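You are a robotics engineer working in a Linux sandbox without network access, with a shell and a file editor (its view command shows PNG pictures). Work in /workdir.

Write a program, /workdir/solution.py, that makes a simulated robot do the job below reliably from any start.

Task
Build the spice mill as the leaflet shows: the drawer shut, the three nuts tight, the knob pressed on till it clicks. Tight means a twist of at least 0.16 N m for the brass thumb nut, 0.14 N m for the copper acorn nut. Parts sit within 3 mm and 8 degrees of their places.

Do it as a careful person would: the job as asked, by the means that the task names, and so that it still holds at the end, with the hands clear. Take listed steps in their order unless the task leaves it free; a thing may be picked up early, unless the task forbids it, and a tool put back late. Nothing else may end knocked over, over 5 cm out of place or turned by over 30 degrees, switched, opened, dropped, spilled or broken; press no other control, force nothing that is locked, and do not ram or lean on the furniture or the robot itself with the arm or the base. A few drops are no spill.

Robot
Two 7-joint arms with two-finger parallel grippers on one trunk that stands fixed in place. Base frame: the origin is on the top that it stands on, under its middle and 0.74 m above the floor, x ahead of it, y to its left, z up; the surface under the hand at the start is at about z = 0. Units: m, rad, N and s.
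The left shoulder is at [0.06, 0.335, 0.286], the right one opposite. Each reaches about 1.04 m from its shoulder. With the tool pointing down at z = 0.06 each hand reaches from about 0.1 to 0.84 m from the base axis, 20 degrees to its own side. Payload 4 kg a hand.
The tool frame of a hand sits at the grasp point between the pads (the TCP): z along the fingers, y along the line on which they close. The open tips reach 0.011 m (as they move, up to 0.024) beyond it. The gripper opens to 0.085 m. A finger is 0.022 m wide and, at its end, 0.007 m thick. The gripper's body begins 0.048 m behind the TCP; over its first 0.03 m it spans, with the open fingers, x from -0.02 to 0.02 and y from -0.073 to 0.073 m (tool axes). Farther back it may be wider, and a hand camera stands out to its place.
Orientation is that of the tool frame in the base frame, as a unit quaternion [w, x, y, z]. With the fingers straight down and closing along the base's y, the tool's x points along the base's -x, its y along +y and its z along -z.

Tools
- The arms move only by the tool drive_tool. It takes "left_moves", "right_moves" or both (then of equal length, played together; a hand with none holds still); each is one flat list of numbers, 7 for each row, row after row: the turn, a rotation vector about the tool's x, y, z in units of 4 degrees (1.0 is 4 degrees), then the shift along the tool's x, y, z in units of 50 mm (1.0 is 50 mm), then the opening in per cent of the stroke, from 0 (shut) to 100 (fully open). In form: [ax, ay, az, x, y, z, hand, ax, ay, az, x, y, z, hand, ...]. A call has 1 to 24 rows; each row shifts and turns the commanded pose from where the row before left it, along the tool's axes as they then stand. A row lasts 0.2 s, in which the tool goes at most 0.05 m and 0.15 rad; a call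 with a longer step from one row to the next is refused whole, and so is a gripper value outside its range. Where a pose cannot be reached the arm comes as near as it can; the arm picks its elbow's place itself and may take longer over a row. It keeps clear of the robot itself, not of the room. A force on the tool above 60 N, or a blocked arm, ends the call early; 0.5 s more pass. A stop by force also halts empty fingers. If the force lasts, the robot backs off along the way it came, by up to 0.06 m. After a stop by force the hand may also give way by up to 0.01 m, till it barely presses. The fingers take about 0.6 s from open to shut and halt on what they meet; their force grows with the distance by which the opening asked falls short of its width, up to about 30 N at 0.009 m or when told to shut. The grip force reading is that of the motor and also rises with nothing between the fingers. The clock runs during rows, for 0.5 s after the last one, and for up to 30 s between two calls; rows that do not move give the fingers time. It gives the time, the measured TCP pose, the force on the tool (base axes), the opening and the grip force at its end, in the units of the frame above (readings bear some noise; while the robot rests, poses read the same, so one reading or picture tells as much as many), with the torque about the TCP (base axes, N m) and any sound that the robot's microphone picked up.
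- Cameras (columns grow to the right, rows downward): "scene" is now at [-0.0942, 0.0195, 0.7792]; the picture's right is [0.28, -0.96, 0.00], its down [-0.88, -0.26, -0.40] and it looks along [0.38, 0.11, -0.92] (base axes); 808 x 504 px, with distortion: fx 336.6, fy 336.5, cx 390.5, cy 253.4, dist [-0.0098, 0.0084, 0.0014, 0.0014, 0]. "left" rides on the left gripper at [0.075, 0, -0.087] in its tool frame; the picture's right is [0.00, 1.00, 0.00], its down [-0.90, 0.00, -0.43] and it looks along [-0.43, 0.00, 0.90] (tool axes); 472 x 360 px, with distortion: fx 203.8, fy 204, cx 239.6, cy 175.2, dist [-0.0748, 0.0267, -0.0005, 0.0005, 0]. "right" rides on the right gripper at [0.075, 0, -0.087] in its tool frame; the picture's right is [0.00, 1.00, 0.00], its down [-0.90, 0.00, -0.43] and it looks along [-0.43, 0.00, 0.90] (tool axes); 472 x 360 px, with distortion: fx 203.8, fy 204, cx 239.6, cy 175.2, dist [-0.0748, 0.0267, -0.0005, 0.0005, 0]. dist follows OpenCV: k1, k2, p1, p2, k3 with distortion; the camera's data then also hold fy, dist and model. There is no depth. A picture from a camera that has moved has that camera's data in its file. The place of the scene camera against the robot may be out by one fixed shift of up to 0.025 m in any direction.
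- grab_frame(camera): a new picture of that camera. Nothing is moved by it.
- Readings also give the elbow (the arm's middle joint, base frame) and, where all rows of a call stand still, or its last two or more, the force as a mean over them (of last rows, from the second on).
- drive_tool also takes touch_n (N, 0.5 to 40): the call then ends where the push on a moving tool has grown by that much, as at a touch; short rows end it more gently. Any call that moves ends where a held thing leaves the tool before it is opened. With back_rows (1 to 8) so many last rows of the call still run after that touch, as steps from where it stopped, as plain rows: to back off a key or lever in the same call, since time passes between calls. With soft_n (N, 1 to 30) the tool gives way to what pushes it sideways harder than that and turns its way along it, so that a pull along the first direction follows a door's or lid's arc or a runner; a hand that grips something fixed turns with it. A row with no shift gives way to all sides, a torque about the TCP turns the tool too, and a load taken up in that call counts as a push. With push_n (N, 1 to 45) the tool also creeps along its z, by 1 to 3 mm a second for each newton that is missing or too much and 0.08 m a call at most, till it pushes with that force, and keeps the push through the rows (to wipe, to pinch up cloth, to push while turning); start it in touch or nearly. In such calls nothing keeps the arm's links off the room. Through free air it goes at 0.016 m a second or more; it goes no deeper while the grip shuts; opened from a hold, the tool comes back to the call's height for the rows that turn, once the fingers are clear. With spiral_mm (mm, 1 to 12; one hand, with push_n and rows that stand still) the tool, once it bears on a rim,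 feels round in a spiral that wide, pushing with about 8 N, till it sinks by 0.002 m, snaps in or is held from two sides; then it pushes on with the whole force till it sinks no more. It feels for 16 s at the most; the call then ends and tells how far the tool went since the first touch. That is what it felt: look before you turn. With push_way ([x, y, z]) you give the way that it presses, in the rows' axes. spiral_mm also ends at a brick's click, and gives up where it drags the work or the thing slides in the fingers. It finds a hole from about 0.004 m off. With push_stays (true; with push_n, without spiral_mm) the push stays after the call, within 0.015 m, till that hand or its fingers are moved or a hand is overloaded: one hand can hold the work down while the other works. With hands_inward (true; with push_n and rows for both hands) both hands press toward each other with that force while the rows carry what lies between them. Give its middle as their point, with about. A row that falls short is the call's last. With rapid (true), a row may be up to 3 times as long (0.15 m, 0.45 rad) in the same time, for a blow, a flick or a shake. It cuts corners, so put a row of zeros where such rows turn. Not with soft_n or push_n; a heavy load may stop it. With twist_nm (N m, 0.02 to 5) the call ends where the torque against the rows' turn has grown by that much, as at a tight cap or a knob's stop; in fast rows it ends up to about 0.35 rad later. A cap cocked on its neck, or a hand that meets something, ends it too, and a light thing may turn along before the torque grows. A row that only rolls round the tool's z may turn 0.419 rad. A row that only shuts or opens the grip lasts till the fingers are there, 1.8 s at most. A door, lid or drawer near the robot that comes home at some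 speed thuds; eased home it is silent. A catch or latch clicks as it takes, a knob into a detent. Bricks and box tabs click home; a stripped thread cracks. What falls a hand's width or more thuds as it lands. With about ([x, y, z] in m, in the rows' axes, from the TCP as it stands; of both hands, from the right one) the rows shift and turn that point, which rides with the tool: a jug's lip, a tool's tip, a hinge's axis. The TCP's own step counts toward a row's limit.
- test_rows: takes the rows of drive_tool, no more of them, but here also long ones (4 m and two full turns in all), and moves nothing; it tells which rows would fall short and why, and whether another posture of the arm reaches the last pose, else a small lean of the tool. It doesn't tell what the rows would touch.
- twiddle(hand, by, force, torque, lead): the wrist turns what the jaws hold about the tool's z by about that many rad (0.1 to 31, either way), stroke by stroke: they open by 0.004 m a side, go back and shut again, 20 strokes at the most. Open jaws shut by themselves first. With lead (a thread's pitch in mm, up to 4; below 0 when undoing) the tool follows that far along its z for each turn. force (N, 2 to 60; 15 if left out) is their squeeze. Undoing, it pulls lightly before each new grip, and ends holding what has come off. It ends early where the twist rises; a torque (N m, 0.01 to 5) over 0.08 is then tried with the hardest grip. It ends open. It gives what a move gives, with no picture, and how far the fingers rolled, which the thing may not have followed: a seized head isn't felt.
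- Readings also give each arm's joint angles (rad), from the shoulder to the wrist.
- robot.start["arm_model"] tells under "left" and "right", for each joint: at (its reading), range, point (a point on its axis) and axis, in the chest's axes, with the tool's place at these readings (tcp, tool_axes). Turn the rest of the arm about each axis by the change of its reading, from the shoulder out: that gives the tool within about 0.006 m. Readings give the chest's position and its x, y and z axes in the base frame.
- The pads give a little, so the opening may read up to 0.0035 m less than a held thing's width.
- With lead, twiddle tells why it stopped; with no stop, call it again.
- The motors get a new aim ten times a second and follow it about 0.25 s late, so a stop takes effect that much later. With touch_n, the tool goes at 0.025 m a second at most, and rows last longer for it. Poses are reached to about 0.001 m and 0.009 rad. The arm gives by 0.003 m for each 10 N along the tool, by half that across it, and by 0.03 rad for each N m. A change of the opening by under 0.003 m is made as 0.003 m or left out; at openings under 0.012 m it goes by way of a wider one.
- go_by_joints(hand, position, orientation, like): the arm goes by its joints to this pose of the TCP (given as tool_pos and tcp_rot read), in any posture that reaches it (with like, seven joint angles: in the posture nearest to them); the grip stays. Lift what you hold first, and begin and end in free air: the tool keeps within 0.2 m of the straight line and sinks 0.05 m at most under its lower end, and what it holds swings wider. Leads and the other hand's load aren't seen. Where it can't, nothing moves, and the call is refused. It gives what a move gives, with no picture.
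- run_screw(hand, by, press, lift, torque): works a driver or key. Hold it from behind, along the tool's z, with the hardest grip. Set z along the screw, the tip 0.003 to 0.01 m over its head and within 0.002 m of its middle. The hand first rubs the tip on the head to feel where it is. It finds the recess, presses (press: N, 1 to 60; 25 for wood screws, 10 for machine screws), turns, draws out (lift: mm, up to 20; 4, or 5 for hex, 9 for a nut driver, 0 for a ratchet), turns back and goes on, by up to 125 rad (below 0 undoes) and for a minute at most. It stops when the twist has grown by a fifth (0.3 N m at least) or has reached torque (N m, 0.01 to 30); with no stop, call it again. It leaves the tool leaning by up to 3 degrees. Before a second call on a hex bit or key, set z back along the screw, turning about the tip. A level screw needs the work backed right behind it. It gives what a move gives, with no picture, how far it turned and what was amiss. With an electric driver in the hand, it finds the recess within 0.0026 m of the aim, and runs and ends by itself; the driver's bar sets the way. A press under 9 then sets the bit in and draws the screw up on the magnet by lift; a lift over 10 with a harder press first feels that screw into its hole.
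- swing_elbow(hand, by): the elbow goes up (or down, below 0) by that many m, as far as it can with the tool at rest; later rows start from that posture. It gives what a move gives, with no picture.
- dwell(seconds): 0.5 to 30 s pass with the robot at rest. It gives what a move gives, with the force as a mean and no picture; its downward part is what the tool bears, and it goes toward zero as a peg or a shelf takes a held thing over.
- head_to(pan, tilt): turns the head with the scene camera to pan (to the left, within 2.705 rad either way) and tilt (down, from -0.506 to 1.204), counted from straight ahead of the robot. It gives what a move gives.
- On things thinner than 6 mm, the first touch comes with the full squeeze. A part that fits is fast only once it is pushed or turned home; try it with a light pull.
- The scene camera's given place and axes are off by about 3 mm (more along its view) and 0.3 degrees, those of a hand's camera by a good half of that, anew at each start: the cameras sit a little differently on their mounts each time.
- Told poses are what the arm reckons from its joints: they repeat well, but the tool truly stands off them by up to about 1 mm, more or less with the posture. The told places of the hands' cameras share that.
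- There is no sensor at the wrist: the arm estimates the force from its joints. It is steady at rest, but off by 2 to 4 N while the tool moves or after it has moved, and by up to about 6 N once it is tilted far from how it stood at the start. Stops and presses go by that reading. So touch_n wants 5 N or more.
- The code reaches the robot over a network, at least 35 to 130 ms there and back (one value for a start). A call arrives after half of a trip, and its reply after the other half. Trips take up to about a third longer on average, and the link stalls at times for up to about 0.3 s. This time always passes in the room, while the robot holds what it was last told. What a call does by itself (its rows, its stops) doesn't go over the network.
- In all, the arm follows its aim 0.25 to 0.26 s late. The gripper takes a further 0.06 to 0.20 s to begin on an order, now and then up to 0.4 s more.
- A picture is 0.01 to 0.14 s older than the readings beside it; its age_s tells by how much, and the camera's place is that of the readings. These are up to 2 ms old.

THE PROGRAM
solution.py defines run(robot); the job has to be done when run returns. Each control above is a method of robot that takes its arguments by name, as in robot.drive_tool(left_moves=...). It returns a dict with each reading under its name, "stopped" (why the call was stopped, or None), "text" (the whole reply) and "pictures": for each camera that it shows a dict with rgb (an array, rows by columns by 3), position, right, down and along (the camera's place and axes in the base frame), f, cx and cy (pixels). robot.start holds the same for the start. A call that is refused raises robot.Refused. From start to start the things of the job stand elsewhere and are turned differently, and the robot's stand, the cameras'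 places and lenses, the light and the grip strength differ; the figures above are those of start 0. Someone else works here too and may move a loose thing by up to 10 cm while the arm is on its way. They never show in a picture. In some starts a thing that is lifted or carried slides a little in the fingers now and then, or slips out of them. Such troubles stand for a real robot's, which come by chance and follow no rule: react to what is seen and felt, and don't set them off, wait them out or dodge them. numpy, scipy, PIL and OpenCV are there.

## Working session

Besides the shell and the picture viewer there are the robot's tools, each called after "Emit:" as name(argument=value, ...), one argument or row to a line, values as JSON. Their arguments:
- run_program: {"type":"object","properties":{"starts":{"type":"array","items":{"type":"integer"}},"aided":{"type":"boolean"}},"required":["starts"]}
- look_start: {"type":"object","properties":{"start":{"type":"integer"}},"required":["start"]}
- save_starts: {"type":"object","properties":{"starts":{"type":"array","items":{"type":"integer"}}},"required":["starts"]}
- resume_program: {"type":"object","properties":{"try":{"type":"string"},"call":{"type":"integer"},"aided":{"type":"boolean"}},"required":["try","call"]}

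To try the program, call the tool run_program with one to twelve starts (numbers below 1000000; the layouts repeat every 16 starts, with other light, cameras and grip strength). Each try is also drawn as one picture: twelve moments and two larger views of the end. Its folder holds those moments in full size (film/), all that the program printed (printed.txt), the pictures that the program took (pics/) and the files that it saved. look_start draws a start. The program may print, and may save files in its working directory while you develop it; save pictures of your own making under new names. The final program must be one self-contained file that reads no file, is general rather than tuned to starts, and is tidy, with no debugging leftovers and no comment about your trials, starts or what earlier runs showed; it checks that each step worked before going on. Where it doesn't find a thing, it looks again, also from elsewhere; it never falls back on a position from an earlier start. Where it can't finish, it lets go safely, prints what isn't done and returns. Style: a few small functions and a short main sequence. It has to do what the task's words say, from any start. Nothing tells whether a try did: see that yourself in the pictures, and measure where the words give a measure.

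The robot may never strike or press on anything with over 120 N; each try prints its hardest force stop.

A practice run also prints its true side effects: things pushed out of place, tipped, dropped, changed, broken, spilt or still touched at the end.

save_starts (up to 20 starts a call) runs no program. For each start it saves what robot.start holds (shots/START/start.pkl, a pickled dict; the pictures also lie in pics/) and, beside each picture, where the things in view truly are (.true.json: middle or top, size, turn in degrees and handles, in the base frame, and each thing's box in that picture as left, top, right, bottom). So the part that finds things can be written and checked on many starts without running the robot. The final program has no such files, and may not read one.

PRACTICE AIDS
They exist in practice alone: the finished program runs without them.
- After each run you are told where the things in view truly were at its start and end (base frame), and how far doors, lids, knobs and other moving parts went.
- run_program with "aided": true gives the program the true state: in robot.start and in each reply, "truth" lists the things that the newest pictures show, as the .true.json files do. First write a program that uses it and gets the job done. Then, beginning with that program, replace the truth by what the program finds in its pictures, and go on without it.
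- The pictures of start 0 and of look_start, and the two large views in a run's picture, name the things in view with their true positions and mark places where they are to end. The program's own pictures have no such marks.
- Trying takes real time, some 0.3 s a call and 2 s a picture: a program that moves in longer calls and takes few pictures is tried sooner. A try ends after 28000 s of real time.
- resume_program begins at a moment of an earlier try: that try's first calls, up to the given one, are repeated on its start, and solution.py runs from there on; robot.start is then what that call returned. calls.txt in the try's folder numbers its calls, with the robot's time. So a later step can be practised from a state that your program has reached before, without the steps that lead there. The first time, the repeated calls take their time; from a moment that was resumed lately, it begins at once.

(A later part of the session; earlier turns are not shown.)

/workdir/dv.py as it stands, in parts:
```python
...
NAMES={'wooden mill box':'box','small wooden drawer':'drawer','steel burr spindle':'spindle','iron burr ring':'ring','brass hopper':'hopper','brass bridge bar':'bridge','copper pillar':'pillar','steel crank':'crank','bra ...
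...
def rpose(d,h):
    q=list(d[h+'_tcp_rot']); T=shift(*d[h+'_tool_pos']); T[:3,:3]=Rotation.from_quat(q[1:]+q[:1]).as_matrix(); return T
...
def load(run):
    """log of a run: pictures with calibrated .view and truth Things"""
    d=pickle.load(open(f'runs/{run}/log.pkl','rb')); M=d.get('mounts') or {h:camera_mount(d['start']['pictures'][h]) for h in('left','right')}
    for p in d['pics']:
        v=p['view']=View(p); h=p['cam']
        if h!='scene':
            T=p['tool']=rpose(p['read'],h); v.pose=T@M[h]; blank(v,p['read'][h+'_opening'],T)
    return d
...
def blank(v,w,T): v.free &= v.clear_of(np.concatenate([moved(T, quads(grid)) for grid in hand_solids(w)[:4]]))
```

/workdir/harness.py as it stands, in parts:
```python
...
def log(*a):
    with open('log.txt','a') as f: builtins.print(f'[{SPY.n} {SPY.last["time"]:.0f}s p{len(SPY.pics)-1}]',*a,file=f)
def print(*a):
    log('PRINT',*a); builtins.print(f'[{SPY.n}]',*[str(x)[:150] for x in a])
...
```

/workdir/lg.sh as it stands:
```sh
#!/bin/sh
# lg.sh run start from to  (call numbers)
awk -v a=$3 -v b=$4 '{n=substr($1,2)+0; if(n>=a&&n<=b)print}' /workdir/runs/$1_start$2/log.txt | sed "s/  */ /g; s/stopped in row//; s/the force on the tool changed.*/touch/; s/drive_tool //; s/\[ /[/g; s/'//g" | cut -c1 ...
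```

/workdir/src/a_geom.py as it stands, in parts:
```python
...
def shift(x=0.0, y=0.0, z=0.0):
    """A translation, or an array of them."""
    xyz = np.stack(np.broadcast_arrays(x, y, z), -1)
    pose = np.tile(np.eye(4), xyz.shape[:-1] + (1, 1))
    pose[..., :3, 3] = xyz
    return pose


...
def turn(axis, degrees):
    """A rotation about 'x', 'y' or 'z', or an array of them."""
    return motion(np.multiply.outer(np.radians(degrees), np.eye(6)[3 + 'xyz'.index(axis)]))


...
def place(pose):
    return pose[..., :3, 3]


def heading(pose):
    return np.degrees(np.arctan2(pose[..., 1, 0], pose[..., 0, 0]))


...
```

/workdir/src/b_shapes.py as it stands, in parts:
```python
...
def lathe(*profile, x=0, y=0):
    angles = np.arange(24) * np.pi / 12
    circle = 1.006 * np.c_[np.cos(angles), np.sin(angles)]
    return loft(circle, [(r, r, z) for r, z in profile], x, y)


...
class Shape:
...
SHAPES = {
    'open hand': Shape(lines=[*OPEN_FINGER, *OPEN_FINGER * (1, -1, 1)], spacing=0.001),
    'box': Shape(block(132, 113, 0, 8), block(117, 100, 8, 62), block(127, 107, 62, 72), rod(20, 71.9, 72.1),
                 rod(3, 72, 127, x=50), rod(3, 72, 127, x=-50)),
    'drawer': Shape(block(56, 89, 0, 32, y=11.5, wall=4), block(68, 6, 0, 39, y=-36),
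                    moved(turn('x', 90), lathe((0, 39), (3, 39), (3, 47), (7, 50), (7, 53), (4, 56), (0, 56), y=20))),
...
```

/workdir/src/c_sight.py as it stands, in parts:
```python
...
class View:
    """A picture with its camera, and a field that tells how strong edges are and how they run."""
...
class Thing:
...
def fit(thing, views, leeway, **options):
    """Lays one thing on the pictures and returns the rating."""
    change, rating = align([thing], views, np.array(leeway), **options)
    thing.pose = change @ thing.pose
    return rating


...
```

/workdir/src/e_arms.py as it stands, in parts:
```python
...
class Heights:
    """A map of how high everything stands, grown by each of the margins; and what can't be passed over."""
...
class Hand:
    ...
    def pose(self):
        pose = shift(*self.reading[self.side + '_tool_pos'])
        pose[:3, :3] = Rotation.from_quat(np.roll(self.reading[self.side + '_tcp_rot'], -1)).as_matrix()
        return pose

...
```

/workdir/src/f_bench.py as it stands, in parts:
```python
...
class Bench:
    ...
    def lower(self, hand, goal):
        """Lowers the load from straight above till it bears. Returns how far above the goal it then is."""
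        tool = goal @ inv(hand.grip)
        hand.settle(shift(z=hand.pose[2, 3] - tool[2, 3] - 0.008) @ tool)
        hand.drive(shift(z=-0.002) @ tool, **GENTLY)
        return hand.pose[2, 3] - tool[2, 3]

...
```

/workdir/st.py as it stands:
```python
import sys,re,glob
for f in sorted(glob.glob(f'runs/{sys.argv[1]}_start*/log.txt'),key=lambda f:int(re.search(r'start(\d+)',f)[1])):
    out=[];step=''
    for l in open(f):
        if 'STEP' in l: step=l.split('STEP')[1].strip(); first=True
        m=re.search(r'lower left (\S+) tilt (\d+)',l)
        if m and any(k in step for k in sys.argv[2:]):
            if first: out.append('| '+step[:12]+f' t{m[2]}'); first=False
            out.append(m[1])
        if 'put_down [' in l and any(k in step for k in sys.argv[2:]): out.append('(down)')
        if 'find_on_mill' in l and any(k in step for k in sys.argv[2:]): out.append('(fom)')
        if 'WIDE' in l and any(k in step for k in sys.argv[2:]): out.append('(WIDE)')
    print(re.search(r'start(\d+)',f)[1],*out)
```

View /workdir/runs/032_start47/film/05_631s.png

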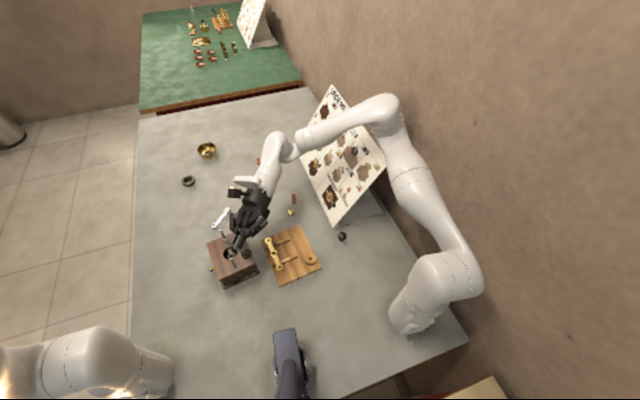

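```bash
cd /workdir && cat src/a_geom.py src/d_find.py
```

```text
"""Builds the spice mill of the leaflet with two arms.

Each part has a small 3-D model. It is found by laying the model's edges over those in the
pictures, gripped in a way that also suits its seat, and lowered there by touch.
Poses are 4 x 4 matrices in the base frame; shapes are written in mm, all else in m.
"""
from collections import Counter, namedtuple
from contextlib import contextmanager, nullcontext, suppress
from dataclasses import dataclass
from functools import lru_cache
from itertools import product

import cv2
import numpy as np
from numpy.linalg import inv, norm
from scipy.spatial import KDTree
from scipy.spatial.transform import Rotation


class Trouble(Exception):
    """A step did not turn out as it should."""


# ---------------------------------------------------------------- poses

def shift(x=0.0, y=0.0, z=0.0):
    """A translation, or an array of them."""
    xyz = np.stack(np.broadcast_arrays(x, y, z), -1)
    pose = np.tile(np.eye(4), xyz.shape[:-1] + (1, 1))
    pose[..., :3, 3] = xyz
    return pose


def mm(x=0, y=0, z=0):
    return shift(*(np.divide(value, 1000) for value in (x, y, z)))


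def motion(six):
    """The pose(s) for x, y, z and a rotation vector."""
    six = np.asarray(six, float)
    pose = shift(*six.T[:3])
    pose[..., :3, :3] = Rotation.from_rotvec(six[..., 3:]).as_matrix()
    return pose


def turn(axis, degrees):
    """A rotation about 'x', 'y' or 'z', or an array of them."""
    return motion(np.multiply.outer(np.radians(degrees), np.eye(6)[3 + 'xyz'.index(axis)]))


def combos(*sets):
    """Every product of one pose from each set."""
    poses = np.eye(4)[None]
    for more in sets:
        poses = (poses[:, None] @ np.reshape(more, (1, -1, 4, 4))).reshape(-1, 4, 4)
    return poses


def moved(pose, points):
    return points @ np.swapaxes(pose[..., :3, :3], -1, -2) + pose[..., None, :3, 3]


def place(pose):
    return pose[..., :3, 3]


def heading(pose):
    return np.degrees(np.arctan2(pose[..., 1, 0], pose[..., 0, 0]))


def tilt(pose):
    return np.degrees(np.arccos(np.clip(pose[..., 2, 2], -1, 1)))


def rotvec(pose):
    return Rotation.from_matrix(pose[..., :3, :3]).as_rotvec()


def unit(vectors):
    return vectors / (norm(vectors, axis=-1, keepdims=True) + 1e-12)


def all_round(step):
    return turn('z', np.arange(0, 360, step))


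def level(pose):
    return shift(*place(pose)) @ turn('z', heading(pose))


def upright(pose):
    """The pose set level on the table."""
    return shift(z=-pose[2, 3]) @ level(pose)


def rolled_level(pose):
    """The pose turned about its z till its x is level."""
    return pose @ turn('z', -np.degrees(np.arctan2(pose[2, 0], pose[2, 1])))


SAME = np.eye(4)
DOWN = turn('y', 180)


# ---------------------------------------------------------------- finding things

HUES = GREY, RED, YELLOW = (0, 0), (0.17, 0.07), (0.13, 0.26)
# Large things first: the hue against the table's, and the tilts at which the thing may come to rest.
LOOKS = {'box': (RED, [0]), 'board': (YELLOW, [0]), 'drawer': (RED, [0]), 'hopper': (YELLOW, [0, 77, 180]),
         'bridge': (YELLOW, [0]), 'ring': (GREY, [0, 80, 180]), 'spindle': (GREY, [97, 85, 60, 35]),
         'crank': (GREY, [0]), 'knob': (GREY, [0, 73, 180]), 'pillar': (RED, [0, 90]),
         'acorn nut': (RED, [0, 90, 106]), 'thumb nut': (YELLOW, [0, 62, 90, 180])}
ON_RAILS = shift(-0.012, [-0.05, -0.035, -0.02], 0.018)


def resting(kind, degrees, step):
    """The poses of such a thing that lies at this tilt with its middle over the origin, all round in steps."""
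    shape = SHAPES[kind]
    pose = turn('x', degrees) @ shift(*-shape.middle)
    pose[2, 3] -= moved(pose, shape.points)[:, 2].min()
    return all_round(360 if shape.round and degrees in (0, 180) else step) @ pose


def rate(thing, views, others, tries):
    """Lays a thing at rest on the pictures and returns the rating, less a little if it has tipped over."""
    lying = 10 < tilt(thing.pose) < 170
    rocking = 0.2 * (thing.kind == 'spindle') + 0.03 * lying
    rating = fit(thing, views, (0.008, 0.008, 0.0005 + 0.025 * rocking, rocking, rocking, 0.12), others=others, tries=tries)
    if thing.shape.round:
        thing.pose = rolled_level(thing.pose)
    return rating - 0.03 * thing.tipped


def find_leaflet(view):
    """The leaflet is the sheet that faces the robot and is brighter than its surroundings on all sides."""
    poses = np.float32(combos(shift(*np.mgrid[0.2:1:0.015, -0.7:0.7:0.015]), all_round(4)))
    poses = poses[(place(poses) * poses[:, :3, 1]).sum(1) > 0.05]
    border = np.linspace(SHEET[1], np.roll(SHEET[1], 1, 0), 6, endpoint=False).reshape(-1, 3)
    inward, light = 0.07 * (SHEET[0, 0] - border), cv2.GaussianBlur(view.colour[..., 0], (0, 0), 1.5)
    score = []
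    for some in np.array_split(poses, 20):
        inside, outside = (sample(light, view.pixels(moved(some, border + side * inward))) for side in (1, -1))
        score.extend((np.clip(inside - outside, 0, 0.15) * (outside > 3)).mean(1))
    found = [Thing('leaflet', pose) for pose in poses[np.argsort(score)[-15:]]]
    ratings = [[fit(leaflet, [view], (far, far, far / 3, 0, 0, 4 * far)) for far in (0.02, 0.006)][-1] for leaflet in found]
    return found[np.argmax(ratings)] if max(ratings) > 0.2 else None


def likeness(view, hue):
    """For each pixel, how much it stands out from the table in that hue."""
    colour = view.colour - np.median(view.colour[view.free > 0], 0)
    relief = cv2.morphologyEx(colour[..., 0], cv2.MORPH_GRADIENT, np.ones((3, 3)))
    relief = cv2.morphologyEx(np.maximum(relief - np.median(relief), 0), cv2.MORPH_CLOSE, np.ones((7, 7)))
    contrast = np.minimum((relief / 0.12) ** 2 + (colour[..., 1:] ** 2).sum(2) / 0.1 ** 2, 1)
    return np.float32(view.free * contrast * np.exp(-((colour[..., 1:] - hue) ** 2).sum(2) / 0.12 ** 2))


class Search:
    """Finds things in a set of views, one after the other; what is found is then left out of the pictures."""
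    STEP, LAYER, LAYERS = 0.004, 0.012, 8

    def __init__(self, views, known, area):
        self.views, self.known, self.area = views, [], area
        self.ground = moved(area, np.stack(np.mgrid[-0.68:0.68:self.STEP, -0.68:0.28:self.STEP, 0:1], -1)[:, :, 0])
        layers = np.concatenate([self.ground + (0, 0, (i + 0.5) * self.LAYER) for i in range(self.LAYERS)])
        self.pixels = [np.complex64(view.pixels(layers)) for view in views]
        self.images = [np.dstack([*(likeness(view, hue) for hue in HUES), view.free]) for view in views]
        for thing in known:
            self.add(thing)

    def add(self, thing):
        self.known.append(thing)
        channels = [HUES.index(LOOKS[thing.kind][0]), 3] if thing.kind in LOOKS else slice(4)
        for view, image in zip(self.views, self.images):
            image[..., channels] *= cv2.erode(view.clear_of(thing.triangles), np.ones((5, 5)))[..., None]

    def volume(self, channel):
        """How much each spot over the table shows in one hue, in the views that see it."""
        total = sum(sample(np.dstack([image[..., channel], np.maximum(image[..., channel], image[..., 3])]), pixels)
                    for image, pixels in zip(self.images, self.pixels))
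        return (total[..., 0] / (total[..., 1] + 0.7)).reshape(self.LAYERS, *self.ground.shape[:2])

    def guesses(self, kind):
        """Poses of such a thing at rest, and how well each fills a blot of its hue."""
        (hue, tilts), shape = LOOKS[kind], SHAPES[kind]
        volume, top = self.volume(HUES.index(hue)), np.maximum(Heights(self.known).top[cells(self.ground)], 0)
        spots = np.flatnonzero(np.pad(volume[:5].max(0)[28:-28, 28:-28] > 0.25, 28))
        blur = np.ptp(shape.points[:, 1]) / self.STEP / 1.5
        volume = np.ravel([layer - 0.8 * cv2.GaussianBlur(layer, (0, 0), blur) for layer in volume])
        probes, scores, poses = np.random.default_rng(0).choice(shape.points, 60), [], []
        for degrees in tilts:
            for pose in resting(kind, degrees, 10):
                x, y, z = np.float32(moved(pose, probes)).T
                under = spots[:, None] + np.int32(np.round(x / self.STEP) * top.shape[1] + np.round(y / self.STEP))
                lift = np.maximum((top.ravel()[under] - z).max(1), 0)
                layer = np.minimum(np.int32((z + lift[:, None]) / self.LAYER), self.LAYERS - 1)
                score = volume[layer * top.size + under].mean(1) * (lift < 0.08)
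                best = np.argsort(-score)[:300]
                scores.extend(score[best])
                poses.extend(shift(*self.ground.reshape(-1, 3)[spots[best], :2].T, lift[best]) @ turn('z', heading(self.area)) @ pose)
        return np.reshape(poses, (-1, 4, 4)), np.array(scores)

    def find(self, kind):
        """The thing of that kind whose edges fit best, or None. One that would be largely hidden counts less."""
        poses, scores = self.guesses(kind)
        ends, found = moved(poses, SHAPES[kind].ends), []
        while len(found) < 16 * len(LOOKS[kind][1]) and scores.max(initial=0) > 0.08:
            best = scores.argmax()
            found.append(Thing(kind, poses[best]))
            scores[norm(ends - ends[best], axis=2).max(1) < 0.008 + 0.15 * SHAPES[kind].radius] = 0
        found += [Thing(kind, pose) for thing in self.known if (kind, thing.kind) == ('bridge', 'board') for pose in thing.pose @ ON_RAILS]
        found = sorted(found, key=lambda thing: rate(thing, self.views, self.known, 400))[-6:]
        ratings = [rate(thing, self.views, self.known, 3000) for thing in found]
        in_sight = [thing.shown(self.views, self.known) / (thing.shown(self.views, []) + 1) for thing in found]
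        if max(ratings, default=0) > 0.19:
            self.add(found[np.argmax(ratings * np.sqrt(in_sight))])
            return self.known[-1]


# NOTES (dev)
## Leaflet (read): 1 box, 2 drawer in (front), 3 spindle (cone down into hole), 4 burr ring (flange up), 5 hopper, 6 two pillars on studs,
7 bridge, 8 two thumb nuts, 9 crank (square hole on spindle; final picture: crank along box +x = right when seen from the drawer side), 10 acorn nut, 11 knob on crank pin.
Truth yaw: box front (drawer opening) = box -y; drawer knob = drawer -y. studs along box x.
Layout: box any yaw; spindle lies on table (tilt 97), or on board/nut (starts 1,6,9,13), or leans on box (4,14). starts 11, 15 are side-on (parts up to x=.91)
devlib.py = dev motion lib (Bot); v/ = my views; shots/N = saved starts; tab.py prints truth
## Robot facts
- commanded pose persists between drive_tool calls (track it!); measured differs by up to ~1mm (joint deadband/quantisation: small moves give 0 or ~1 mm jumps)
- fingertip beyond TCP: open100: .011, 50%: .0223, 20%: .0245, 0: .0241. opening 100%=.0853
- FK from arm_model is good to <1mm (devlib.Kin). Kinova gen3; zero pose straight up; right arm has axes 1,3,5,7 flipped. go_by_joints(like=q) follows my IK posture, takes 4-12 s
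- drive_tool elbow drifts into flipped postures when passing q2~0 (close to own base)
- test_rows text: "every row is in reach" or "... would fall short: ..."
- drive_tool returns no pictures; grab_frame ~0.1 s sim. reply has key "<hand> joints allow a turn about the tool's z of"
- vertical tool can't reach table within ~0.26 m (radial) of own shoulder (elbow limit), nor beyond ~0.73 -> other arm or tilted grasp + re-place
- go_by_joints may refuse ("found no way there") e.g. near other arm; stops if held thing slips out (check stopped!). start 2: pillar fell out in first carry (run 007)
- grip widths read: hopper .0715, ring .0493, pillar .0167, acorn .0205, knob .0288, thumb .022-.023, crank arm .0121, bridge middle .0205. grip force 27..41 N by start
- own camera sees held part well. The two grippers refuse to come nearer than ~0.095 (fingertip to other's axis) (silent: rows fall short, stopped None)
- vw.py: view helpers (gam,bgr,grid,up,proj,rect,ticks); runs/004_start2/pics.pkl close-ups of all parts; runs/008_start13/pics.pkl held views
## Geometry (mm; about truth centres)
box: base plate 132x113x8, body ~117x97, top plate ~127x107 z 62..72, hole d40, bearing disc d25 z~55 w/ funnel d10->5.5, studs d6 at x=+-50 top z127; opening 58 wide z 8..43 in -y face; brass label above it
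drawer: body 56 wide y -33..+56, h~32; front plate 68 wide y -39..-33 h39; knob d14 to y=-56 at z~20
spindle (s along axis from centre): pin -56..-49 d5, cone -49..-26 d30->9, shaft d9 to 41.5, square 7 to 50.5, thread d6 to 56. lying: axis dir = truth yaw+-90
bridge 120x20x8, bar 13.5 wide, holes d7.5 at +-50, d12 middle; on board rails z18..26. crank: hub 18sq (hole 7.5sq) at -36, pin d5.5 top z24 at +36 (boss d18), arm 12 wide
```

```bash
cd /workdir && cat dv.py t12.py; cat > t22.py <<'EOF'
from dv import *
import glob,re,pickle
seen={}
for f in sorted(glob.glob('runs/02[5-8]_*/log.pkl')+glob.glob('runs/032_*/log.pkl')):
    s=int(re.search(r'start(\d+)',f)[1]); d=pickle.load(open(f,'rb'))
    L=[Thing(k,p) for k,p,_ in d['pics'][-1]['things'] if k=='leaflet']
    H=Heights(L); w=lambda p:-(np.array(p)@H.wall[:3]+H.wall[3])
    e={h:min(w(p['read'][h+'_elbow']) for p in d['pics']) for h in('left','right')}
    seen.setdefault(s%16,[]).append(f"{f[5:8]}: {e['left']:.2f} {e['right']:.2f}")
    seen[s%16,0]=f"sh {w([.06,.33,.28]):.2f} {w([.06,-.33,.28]):.2f} yaw {heading(L[0].pose):.0f}"
for i in range(16): print(i,seen.get((i,0)),seen.get(i))
EOF
python t22.py
```

```text
import os; os.environ["OPENBLAS_NUM_THREADS"]="1"; os.environ["OMP_NUM_THREADS"]="1"; import cv2; cv2.setNumThreads(1)
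import sys,glob,pickle,time,json
for f in sorted(glob.glob('/workdir/src/[a-y]*.py')): exec(compile(open(f).read(),f,'exec'))
from vw import gam,bgr,grid,up
np.set_printoptions(precision=4,suppress=True,linewidth=170)
NAMES={'wooden mill box':'box','small wooden drawer':'drawer','steel burr spindle':'spindle','iron burr ring':'ring','brass hopper':'hopper','brass bridge bar':'bridge','copper pillar':'pillar','steel crank':'crank','brass thumb nut':'thumb nut','copper acorn nut':'acorn nut','black crank knob':'knob','wooden parts board':'board','leaflet':'leaflet'}
def tthing(t,sg=1):
    k=NAMES[t['name']]
    if k=='leaflet': return Thing(k,shift(*t['centre'][:2])@turn('z',t['yaw'])@shift(y=-.0965))
    return Thing(k,shift(*t['centre'])@turn('z',t['yaw'])@turn('x',sg*t['tilt'])@shift(*-SHAPES[k].middle))
def draw(p,v,things,others=(),f=4,size=None,col=(0,255,0),centre=None):
    E=[expected_edges(t,v,others) for t in things]; pt=np.concatenate([e[0] for e in E]); w=np.concatenate([e[2] for e in E])
    px=v.pixels(pt); c=v.pixels(things[0].middle if centre is None else centre)
    if size is None:
        r=max(14,1.25*max(abs((px-c).real).max(),abs((px-c).imag).max())) if len(px) else 50; size=380; f=size/2/r
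    M=np.float32([[f,0,size/2-f*c.real],[0,f,size/2-f*c.imag]])
    im=cv2.warpAffine(gam(bgr(p),0.75),M,(size,size),flags=cv2.INTER_CUBIC)
    for q in (px-c)*f+size/2*(1+1j): cv2.circle(im,(int(q.real*8),int(q.imag*8)),6,col,-1,cv2.LINE_AA,3)
    return im
def label(im,s): cv2.putText(im,s,(4,16),0,0.5,(0,255,255),1,cv2.LINE_AA); return im

def rpose(d,h):
    q=list(d[h+'_tcp_rot']); T=shift(*d[h+'_tool_pos']); T[:3,:3]=Rotation.from_quat(q[1:]+q[:1]).as_matrix(); return T
def shot(s):
    d=pickle.load(open(f'shots/{s}/start.pkl','rb')); P=[d['pictures'][c] for c in('scene','left','right')]; V=[View(P[0])]
    for h,p in zip(('left','right'),P[1:]):
        v=View(p); v.pose=rpose(d,h)@camera_mount(p); V.append(v)
        blank(v,.0853,rpose(d,h))
    T={}
    for c in('scene','left','right'):
        for t in json.load(open(f'shots/{s}/pics/000_{c}.true.json'))['things']: T[t['name'],tuple(t['centre'])]=t
    return d,P,V,list(T.values())

def load(run):
    """log of a run: pictures with calibrated .view and truth Things"""
    d=pickle.load(open(f'runs/{run}/log.pkl','rb')); M=d.get('mounts') or {h:camera_mount(d['start']['pictures'][h]) for h in('left','right')}
    for p in d['pics']:
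        v=p['view']=View(p); h=p['cam']
        if h!='scene':
            T=p['tool']=rpose(p['read'],h); v.pose=T@M[h]; blank(v,p['read'][h+'_opening'],T)
    return d
def truths(pics):
    T={}
    for p in pics:
        for t in p['truth'] or []:
            if t['name'] in NAMES and not any(k[0]==t['name'] and norm(np.subtract(k[1],t['centre']))<.004 for k in T): T[t['name'],tuple(t['centre'])]=t
    return [tthing(t) for t in T.values()]
SURV=sorted([r[5:] for r in glob.glob('runs/02[34]_start*')],key=lambda r:int(r[9:]))

def blank(v,w,T): v.free &= v.clear_of(np.concatenate([moved(T, quads(grid)) for grid in hand_solids(w)[:4]]))
# in-hand + mill fit: error of part relative to box, in the hand's level frame
from dv import *
from collections import defaultdict
R=defaultdict(list); ims=[]
for r in sorted(sum([glob.glob(f'runs/{a}_*') for a in sys.argv[2:]],[])):
    d=pickle.load(open(r+'/log.pkl','rb'))
    for i,p in enumerate(d['pics'][:-1]):
        if p['why'][-2:]==['offer','carry'] or p['why'][-3:-1]==['offer','carry']:
            h=p['cam']; k,g=p['loads'][h]; T=rpose(p['read'],h); v=View(p); v.pose=T@d['mounts'][h]; blank(v,p['read'][h+'_opening'],T)
            C=[tthing(x) for x in p['truth'] if NAMES.get(x['name'])==k]; B=[tthing(x) for x in p['truth'] if NAMES.get(x['name'])=='box']
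            if not(C and B): continue
            x=min(C,key=lambda x:norm(x.middle-place(T))); t=Thing(k,T@g); long=t.shape.radius>.04 and k!='hopper'
            F=shift(*place(T @ shift(z=0.017))) @ turn('z', np.degrees(np.arctan2(-T[0,1], T[1,1]))); e0=t.middle-x.middle
            fit(t,[v],(.0025,0,.0008,0,.05*long,.04*(k=='bridge')),frame=F,tries=4000)
            M=[Thing(a,b) for a,b,c in p['things'] if c and a not in('drawer','crank','knob')]
            for lee in ((0.008, 0.008, 0, 0, 0, 0.08), (0.002, 0.002, 0.002, 0, 0, 0.02)):
                c,q=align(M,[v],np.array(lee),M+[t])
                for m in M: m.pose=c@m.pose
            if q>.22: R[k].append(1000*np.r_[(e0@F[:3,:3]),((t.middle-x.middle)@F[:3,:3]),((M[0].middle-B[0].middle)@F[:3,:3])[:2],((t.middle-x.middle-M[0].middle+B[0].middle)@F[:3,:3])[:2],np.degrees(np.arccos(unit(place(v.pose)-t.middle)[2]))/1000,(M[0].middle-B[0].middle)[2]])
            if k==sys.argv[1]: ims.append(draw(p,v,[t]))
for k,e in R.items(): print(f'{k:10}',len(e),np.mean(e,0).round(1),np.std(e,0).round(1))
print(np.round(R[sys.argv[1]],1))
cv2.imwrite('v/sp.png',np.hstack(ims[-4:]))
0 sh 0.66 0.67 yaw -89 ['025: 0.38 0.45', '026: 0.37 0.43', '028: 0.37 0.35']
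1 sh 0.70 0.73 yaw -88 ['025: 0.78 0.47', '026: 0.39 0.45', '028: 0.37 0.40']
2 sh 0.70 0.64 yaw -95 ['025: 0.40 0.42', '028: 0.45 0.40', '032: 0.42 0.41']
3 sh 0.61 0.73 yaw -79 ['025: 0.37 0.47', '026: 0.46 0.46', '028: 0.38 0.46', '032: 0.37 0.44', '032: 0.35 0.45']
4 sh 0.74 0.66 yaw -97 ['025: 0.48 0.40', '028: 0.37 0.42', '032: 0.49 0.40']
5 sh 0.73 0.62 yaw -100 ['025: 0.41 0.36', '028: 0.44 0.38', '032: 0.44 0.34']
6 sh 0.63 0.74 yaw -81 ['026: 0.24 0.39', '027: 0.43 0.39', '028: 0.32 0.39']
7 sh 0.74 0.69 yaw -95 ['026: 0.43 0.43', '028: 0.43 0.44']
8 sh 0.64 0.74 yaw -82 ['025: 0.43 0.50', '026: 0.36 0.46', '028: 0.36 0.35', '032: 0.44 0.50', '032: 0.43 0.35']
9 sh 0.62 0.78 yaw -76 ['025: 0.38 0.41', '028: 0.39 0.40', '032: 0.40 0.40']
10 sh 0.69 0.71 yaw -88 ['025: 0.45 0.42', '026: 0.40 0.40', '032: 0.39 0.42']
11 sh 0.13 0.78 yaw 10 ['025: 0.12 0.67', '026: 0.11 0.49', '028: 0.12 0.47']
12 sh 0.72 0.70 yaw -91 ['026: 0.40 0.46', '032: 0.44 0.44']
13 sh 0.67 0.70 yaw -87 ['025: 0.39 0.42', '026: 0.37 0.44', '028: 0.41 0.42']
14 sh 0.73 0.61 yaw -100 ['026: 0.44 0.32', '032: 0.43 0.32']
15 sh 0.78 0.12 yaw -174 ['025: 0.50 0.12', '026: 0.44 0.11', '032: 0.46 0.10']
```

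```bash
cd /workdir && python t12.py ring 026 027 032 2>&1 | tail -45
```

```text
spindle    19 [ 0.3 -0.1  0.3  0.9 -0.1  0.2 -0.1 -0.2  1.   0.1 75.8 -0.5] [ 1.4  0.3  1.1  0.6  0.3  0.9  0.8  0.5  1.   0.5 33.1  0.6]
ring       21 [ 0.9 -0.1 -0.2  0.9 -0.1 -0.2 -0.1 -0.1  0.9  0.  57.6 -0.3] [0.8 0.3 0.6 0.7 0.3 0.5 0.6 0.7 0.7 0.7 4.3 0.4]
hopper     18 [ 0.1 -0.  -0.3  0.3 -0.  -0.2 -0.5 -0.2  0.8  0.2 33.2 -0. ] [ 0.8  0.4  0.5  0.6  0.4  0.6  0.8  0.8  0.8  0.7 14.6  0.4]
pillar     41 [ 0.1  0.  -0.1  0.1  0.  -0.1 -0.3 -0.1  0.3  0.1 35.5 -0.5] [0.8 0.4 0.6 0.7 0.4 0.6 0.7 0.8 0.7 0.8 9.8 0.5]
bridge     17 [ 0.1  0.1 -0.  -0.5  0.1  0.4 -0.4 -0.1 -0.1  0.1 48.1 -0.5] [0.4 0.4 0.3 0.5 0.4 0.4 0.6 0.6 0.8 0.7 5.  0.3]
thumb nut  34 [ 0.4 -0.1 -0.1  0.5 -0.1 -0.1 -0.1 -0.2  0.5  0.  34.3 -0.3] [0.7 0.5 0.6 0.6 0.5 0.5 0.7 0.7 0.7 0.7 0.4 0.7]
crank      17 [ 0.3 -0.1  0.1  0.1 -0.1  0.2 -0.3 -0.1  0.4  0.  28.6 -0.3] [ 0.5  0.4  0.9  0.4  0.4  0.4  0.7  0.8  0.8  0.8 12.2  0.5]
acorn nut  15 [ 0.1  0.  -0.   0.6  0.  -0.7 -0.3  0.2  1.  -0.2 36.  -0.5] [0.7 0.5 0.4 0.7 0.5 0.6 0.9 0.6 1.2 0.6 0.6 0.4]
knob       14 [ 0.4 -0.1 -0.2  0.3 -0.1 -0.  -0.4  0.   0.7 -0.2 35.2 -0.5] [0.6 0.4 0.3 0.6 0.4 0.4 0.7 0.6 0.5 0.6 0.6 0.7]
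[[ 0.7 -0.2 -0.5  1.2 -0.2 -0.5  0.4  0.2  0.8 -0.4 50.1 -0.4]
 [ 1.6 -0.4  0.   1.1 -0.4 -0.1 -0.4 -1.3  1.5  1.  60.2 -0.1]
 [ 1.2 -0.2 -0.2  1.3 -0.2  0.  -0.5 -0.6  1.8  0.4 59.6  0.2]
 [ 1.7  0.1 -0.3  1.6  0.1 -0.3  0.2 -1.4  1.5  1.5 59.3 -0.3]
 [-0.3 -0.3  0.4 -0.1 -0.3  0.7 -0.2  0.3  0.1 -0.6 60.6 -0.2]
 [ 1.3  0.3 -0.6  1.6  0.3 -0.5 -0.1 -0.2  1.7  0.4 59.5 -0.1]
 [ 2.  -0.2 -1.7  1.8 -0.2 -1.1 -0.3  0.9  2.1 -1.1 60.1 -0.9]
 [-0.1  0.5  0.1  0.2  0.5  0.1 -0.7 -0.5  1.   1.  59.7 -0.4]
 [-0.4 -0.4 -0.6  0.1 -0.4 -0.3 -0.2 -1.   0.4  0.6 60.6  0. ]
 [ 2.  -0.8 -0.1  1.4 -0.8 -0.  -0.  -0.5  1.4 -0.3 60.5  0.7]
 [-0.7  0.4  0.9  0.9  0.4  0.1  0.9  0.3 -0.   0.1 60.3 -0. ]
 [ 1.2 -0.3  0.2  0.7 -0.3  0.3  0.5 -0.3  0.1  0.1 50.  -0.3]
 [ 0.3 -0.4  0.2  0.3 -0.4  0.2 -0.3  0.1  0.6 -0.5 59.7 -0.2]
 [ 0.8  0.1 -0.3  1.1  0.1 -0.1  0.1 -0.4  1.1  0.5 60.2 -0. ]
 [ 1.8  0.8  0.8 -0.4  0.8  0.8  0.1  0.9 -0.5 -0.2 59.1 -0.1]
 [ 0.3 -0.3 -0.7 -0.1 -0.3 -0.4 -1.   0.1  0.9 -0.5 50.4 -0.8]
 [ 1.1 -0.1 -1.2  1.3 -0.1 -1.1 -0.7 -0.6  2.   0.5 60.1 -0.7]
 [ 2.4  0.1 -0.3  1.8  0.1 -0.5 -0.1  1.1  1.8 -1.1 49.2 -0.5]
 [ 0.8 -0.2 -0.7  0.4 -0.2 -0.3 -0.6 -0.6  0.9  0.4 59.5 -0.3]
 [ 0.8 -0.2 -0.6  1.5 -0.2 -0.8  1.9  0.9 -0.3 -1.1 60.3 -0.5]
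 [ 0.2  0.1  0.2  0.2  0.1 -0.2 -0.4  0.1  0.6 -0.  49.6 -0.6]]
```

```bash
cd /workdir && cat > t23.py <<'EOF'
# ring in hand: fit with tilt; model variants
from dv import *
P=[]
for r in sorted(sum([glob.glob(f'runs/{a}_*') for a in ('025','026','027','029','030','031','032')],[])):
    d=pickle.load(open(r+'/log.pkl','rb'))
    for i,p in enumerate(d['pics'][:-1]):
        if 'carry' in p['why'] and p['truth'] and p['loads'].get(p['cam'],[0])[0]=='ring':
            h=p['cam']; k,g=p['loads'][h]; T=rpose(p['read'],h)
            C=[x for x in p['truth'] if NAMES.get(x['name'])==k]
            if C and 'mounts' in d: P.append((r,i,p,T,g,d['mounts'][h],C[0]))
pickle.dump(P,open('ringpics.pkl','wb')); print(len(P))
EOF
python t23.py
cat > t24.py <<'EOF'
from dv import *
P=pickle.load(open('ringpics.pkl','rb'))
V=[]
for r,i,p,T,g,M,c in P:
    v=View(p); v.pose=T@M; blank(v,p['read'][p['cam']+'_opening'],T); V.append(v)
def test(lees,show=False):
    E=[]
    for (r,i,p,T,g,M,c),v in zip(P,V):
        t=Thing('ring',T@g); F=shift(*place(T @ shift(z=0.017))) @ turn('z', np.degrees(np.arctan2(-T[0,1], T[1,1])))
        for lee in lees: q=fit(t,[v],lee,frame=F,tries=4000)
        e=1000*(t.middle-c['centre'])@F[:3,:3]; lean=np.degrees(np.arcsin(t.pose[:3,2]@F[:3,0]))
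        if c['tilt']<2: E.append([*e,lean,q,1000*(place(t.pose)-c['centre'])@F[:3,0]])
        elif show: print(r,i,c['tilt'],e.round(1),round(lean,1),round(q,2))
    print(len(E),np.mean(E,0).round(2),np.std(E,0).round(2))
test([(.0025,0,.0008,0,0,0)])
test([(.0025,0,.002,0,0,0)])
test([(.002,0,.002,0,0.25,0),(.001,0,.001,0,0.04,0)],True)
for ro,ri,rl,h,f in [(24.1,16.55,18.8,22,11.5),(24.5,16.55,18.8,22,11.5),(24.1,16.55,19.2,22,11.5),(24.1,16.2,18.8,22,11.5),(24.1,16.55,18.8,22,12),(24.1,16.55,18.8,22.5,11.5),(24.5,16.3,19.2,22,12),(23.7,16.55,18.8,22,11.5)]:
    SHAPES['ring']=Shape(lathe((16.3, 0), (rl, 0), (rl, f), (ro, f), (ro, h), (ri, h), (16.3, 0))); print(ro,ri,rl,h,f,end=' '); test([(.0025,0,.0008,0,0,0)])
EOF
python t24.py
```

```text
Traceback (most recent call last):
  File "/workdir/t23.py", line 5, in <module>
    d=pickle.load(open(r+'/log.pkl','rb'))
                  ~~~~^^^^^^^^^^^^^^^^^^^
FileNotFoundError: [Errno 2] No such file or directory: 'runs/030_start20/log.pkl'
Traceback (most recent call last):
  File "/workdir/t24.py", line 2, in <module>
    P=pickle.load(open('ringpics.pkl','rb'))
                  ~~~~^^^^^^^^^^^^^^^^^^^^^
FileNotFoundError: [Errno 2] No such file or directory: 'ringpics.pkl'
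```

View /workdir/v/sp.png

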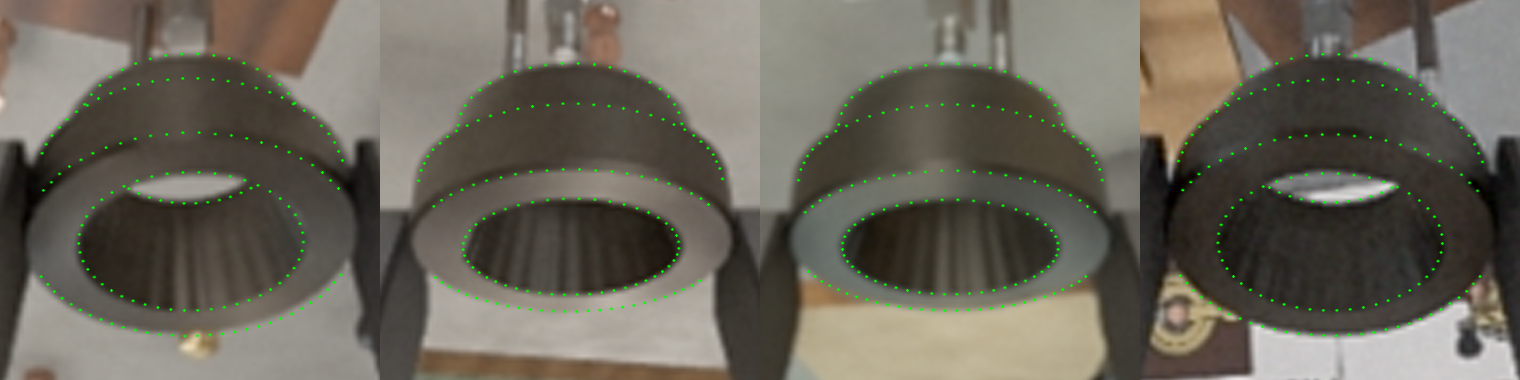

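```bash
cd /workdir && sed -i "s/,'029','030','031'//" t23.py && python t23.py && python t24.py
```

```text
32
29 [ 0.59  0.05 -0.08 -0.    0.43  0.59] [0.8  0.44 0.56 0.19 0.04 0.8 ]
29 [ 0.55  0.05 -0.03 -0.    0.43  0.55] [0.83 0.44 0.59 0.19 0.04 0.83]
runs/032_start37 49 85 [-4.1  0.1 -0.4] 80.3 0.33
runs/032_start46 84 4 [ 1.5  0.1 -0.2] 1.6 0.38
runs/032_start46 85 16 [ 1.8 -0.2 -1.4] 15.3 0.48
29 [ 0.62  0.05 -0.11 -0.18  0.44  0.66] [0.81 0.44 0.57 0.76 0.04 0.85]
24.1 16.55 18.8 22 11.5 29 [ 0.59  0.05 -0.08 -0.    0.43  0.59] [0.8  0.44 0.56 0.19 0.04 0.8 ]
24.5 16.55 18.8 22 11.5 29 [ 1.07  0.05 -0.41 -0.    0.43  1.07] [0.75 0.44 0.46 0.19 0.04 0.75]
24.1 16.55 19.2 22 11.5 29 [ 0.92  0.05 -0.23 -0.    0.41  0.92] [0.93 0.44 0.59 0.19 0.05 0.93]
24.1 16.2 18.8 22 11.5 29 [ 0.51  0.05 -0.06 -0.    0.41  0.51] [0.81 0.44 0.58 0.19 0.04 0.81]
24.1 16.55 18.8 22 12 29 [ 0.47  0.05 -0.03 -0.    0.41  0.47] [0.83 0.44 0.58 0.19 0.04 0.83]
24.1 16.55 18.8 22.5 11.5 29 [ 0.98  0.05 -0.41 -0.    0.41  0.98] [0.95 0.44 0.61 0.19 0.04 0.95]
24.5 16.3 19.2 22 12 29 [ 1.16  0.05 -0.46 -0.    0.39  1.16] [0.87 0.44 0.51 0.19 0.04 0.87]
23.7 16.55 18.8 22 11.5 29 [ 0.18  0.05  0.22 -0.    0.4   0.18] [0.88 0.44 0.7  0.19 0.04 0.88]
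```

```bash
cd /workdir && cp -r src src_c7 && python st.py 028 hopper bridge; python st.py 032 hopper bridge; cat ed.py; cat mk.sh; grep -n "def \|ring" mock.py | head -50; grep -h "true nut" runs/032_start41/log.txt | tail -22 | cut -c1-120; grep -l crack runs/032*/log.txt
```

```text
18 | hopper on t15 -1.2 | bridge on t15 0.5
20 | hopper on t15 -0.9 | bridge on t16 0.6
21 | hopper on t15 -0.3 | bridge on t15 0.6
25 | hopper on t15 0.7 | bridge on t15 -0.0
32 | hopper on t30 1.0 | bridge on t17 39.7 40.7 39.8 1.8
33 | hopper on t15 -0.9 | bridge on t15 0.6
35
38 | hopper on t15 -0.5 | bridge on t0 -0.8
39 | hopper on t15 0.8 | bridge on t0 0.7
40 | hopper on t15 -0.3
43 | hopper on t15 0.4 | bridge on t15 -0.0
45 | hopper on t0 -0.5 | bridge on t15 -0.7
34 | hopper on t30 -1.7 | bridge on t15 0.3
35 | hopper on t15 0.2 | bridge on t0 0.2
36
37 | hopper on t15 -0.7 | bridge on t15 0.3
40
41 | hopper on t15 -0.9 | bridge on t15 -0.4
42 | hopper on t15 -0.1 | bridge on t15 -0.0
44 | hopper on t0 -0.5 | bridge on t14 -0.3
46 | hopper on t16 4.8 -0.1 | bridge on t15 0.6
47 | hopper on t15 -0.4 | bridge on t15 0.2 (fom)
51 | hopper on t15 -0.2 | bridge on t15 12.1 -0.4
56
def sub(f,*pairs):
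    f='/workdir/'+(f if '.' in f else 'src/'+f+'.py'); s=open(f).read()
    for a,b in zip(pairs[::2],pairs[1::2]):
        assert s.count(a)==1,(s.count(a),a)
        s=s.replace(a,b)
    open(f,'w').write(s)
def between(f,a,b,new):
    """replace from the start of a up to (not including) b"""
    f='/workdir/'+(f if '.' in f else 'src/'+f+'.py'); s=open(f).read(); assert s.count(a)==1,(s.count(a),a)
    i=s.index(a); j=s.index(b,i+1) if b else len(s)
    open(f,'w').write(s[:i]+new+s[j:])
(python mock.py 0 1 2 3 4 5 6 7 > o1.txt 2>&1 &  python mock.py 8 9 10 11 12 13 14 15 > o2.txt 2>&1; wait); cat o1.txt o2.txt | cut -c1-330
7:    def __init__(s,n):
19:    def rep(s,stopped=None):
23:    def drive_tool(s,**k):
32:    def go_by_joints(s,hand,position,orientation,like):
34:    def twiddle(s,hand,**k): s.w[hand]=.03; s.t+=50; return {**s.rep('rose to the torque'),'fingers rolled':30}
39:def survey(b,*a):
43:def pick(b,t,c,tools):
47:def lg(b,h,*a): R.width=0; return _lg(b,h,*a)
50:def holds(b,k,p,h):
53:def attempt(b,name,step,*a):
[515 959s p60]    true nut 31.0 0.132 [('l box', 27.0), ('crank', 34.0)] 0.04
[519 973s p60]    true nut -153.0 0.131 [('l box', 27.0), ('crank', 34.0)] -0.03
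[525 990s p60]    true nut 15.0 0.131 [('l box', 27.0), ('crank', 34.0)] -0.03
[529 1005s p60]    true nut -165.0 0.13 [('l box', 27.0), ('crank', 34.0)] -0.08
[537 1023s p60]    true nut 2.0 0.13 [('l box', 27.0), ('crank', 34.0)] -0.05
[541 1038s p60]    true nut 178.0 0.129 [('l box', 27.0), ('crank', 34.0)] -0.03
[546 1055s p60]    true nut -8.0 0.129 [('l box', 27.0), ('crank', 34.0)] -0.08
[550 1070s p60]    true nut 164.0 0.128 [('l box', 27.0), ('crank', 34.0)] -0.01
[555 1090s p60]    true nut 129.0 0.128 [('l box', 27.0), ('crank', 34.0)] 0.01
[739 1387s p84]    true nut 173.0 0.17 [('l box', 27.0), ('crank', 58.0)] -0.03
[743 1402s p84]    true nut -13.0 0.169 [('l box', 27.0), ('crank', 58.0)] -0.03
[782 1474s p89]    true nut -102.0 0.169 [('l box', 27.0), ('crank', 57.0)] -0.03
[786 1489s p89]    true nut 69.0 0.168 [('l box', 27.0), ('crank', 57.0)] 0.05
[790 1505s p89]    true nut -119.0 0.168 [('l box', 27.0), ('crank', 56.0)] -0.08
[796 1522s p89]    true nut 54.0 0.167 [('l box', 27.0), ('crank', 57.0)] -0.05
[802 1539s p89]    true nut -130.0 0.167 [('l box', 27.0), ('crank', 57.0)] -0.06
[808 1555s p89]    true nut 43.0 0.166 [('l box', 27.0), ('crank', 57.0)] 0.02
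[813 1571s p89]    true nut -148.0 0.166 [('l box', 27.0), ('crank', 56.0)] -0.01
[817 1586s p89]    true nut 28.0 0.165 [('l box', 27.0), ('crank', 57.0)] 0.06
[822 1603s p89]    true nut -164.0 0.165 [('l box', 27.0), ('crank', 57.0)] -0.02
[827 1618s p89]    true nut 14.0 0.164 [('l box', 27.0), ('crank', 57.0)] -0.1
[831 1659s p89]    true nut -145.0 0.164 [('l box', 27.0), ('crank', 57.0)] -0.05
```

```bash
cd /workdir && ./lg.sh 032 41 550 572 220 | grep -v "joints"; cat > tt.py <<'EOF'
import sys,re,glob
for f in sorted(glob.glob(f'runs/{sys.argv[1]}_start*/log.txt'),key=lambda f:int(re.search(r'start(\d+)',f)[1])):
    out='';step=''
    for l in open(f):
        if 'STEP' in l: step=l; out+=' | '*('tight' in l)
        if 'tight' in step:
            if re.search(r'\]\s+twiddle',l): out+='T' if 'rose' in l else '.' if ' None ' in l else '?'
            elif 'drive_tool' in l and 'twist' in l.lower() or 'torque' in l: out+='p'+re.search(r'row (\d+)',l)[1]
            elif 'PRINT' in l: out+='[!]'
    print(re.search(r'start(\d+)',f)[1],out)
EOF
python tt.py 032
```

```text
[550 1070s p60] true nut 164.0 0.128 [(l box, 27.0), (crank, 34.0)] -0.01
[554 1090s p60] twiddle right {} [0.3515, 0.0108, 0.1493] [-0.7, -1.0, -0.7] 0.0346 the twist at the wrist rose to the torque asked for 0.838 2 1.136 
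[555 1090s p60] true nut 129.0 0.128 [(l box, 27.0), (crank, 34.0)] 0.01
[559 1095s p60] right {} [0.3513, 0.0112, 0.1498] [-0.5, -0.5, -1.1] 0.0227  2 (right hand): the torque grew by the amount asked; the commanded pose is now the me 
[563 1099s p60] right {} [0.3513, 0.0111, 0.15] [-0.7, -0.1, -0.6] 0.022  2 (right hand): the torque grew by the amount asked; the commanded pose is now the me 
34  | ..........Tp3p3 | ...........p2p2 | ..........Tp4p3
35  | ...........Tp2p5 | ............p3p2 | ............p2p3
36 
37  | ..........Tp2p3 | ..........Tp2p3 | ..........Tp3p2
40 
41  | ..........Tp2p2 | ..........Tp2p2 | ..........Tp5p3
42  | ...........Tp7p2 | ..........Tp7p6 | ...........p3p3
44  | ...........p2Tp4p3 | ..........Tp3p7 | ...........p4p4
46  | ...........p3p2 | ...........p3p3 | ...........p3p5
47  | ..........Tp2p3 | ..........Tp2p3 | ..........Tp4p3
51  | ............p2p2 | ...........p2p2 | ...........p5p5
56 
```

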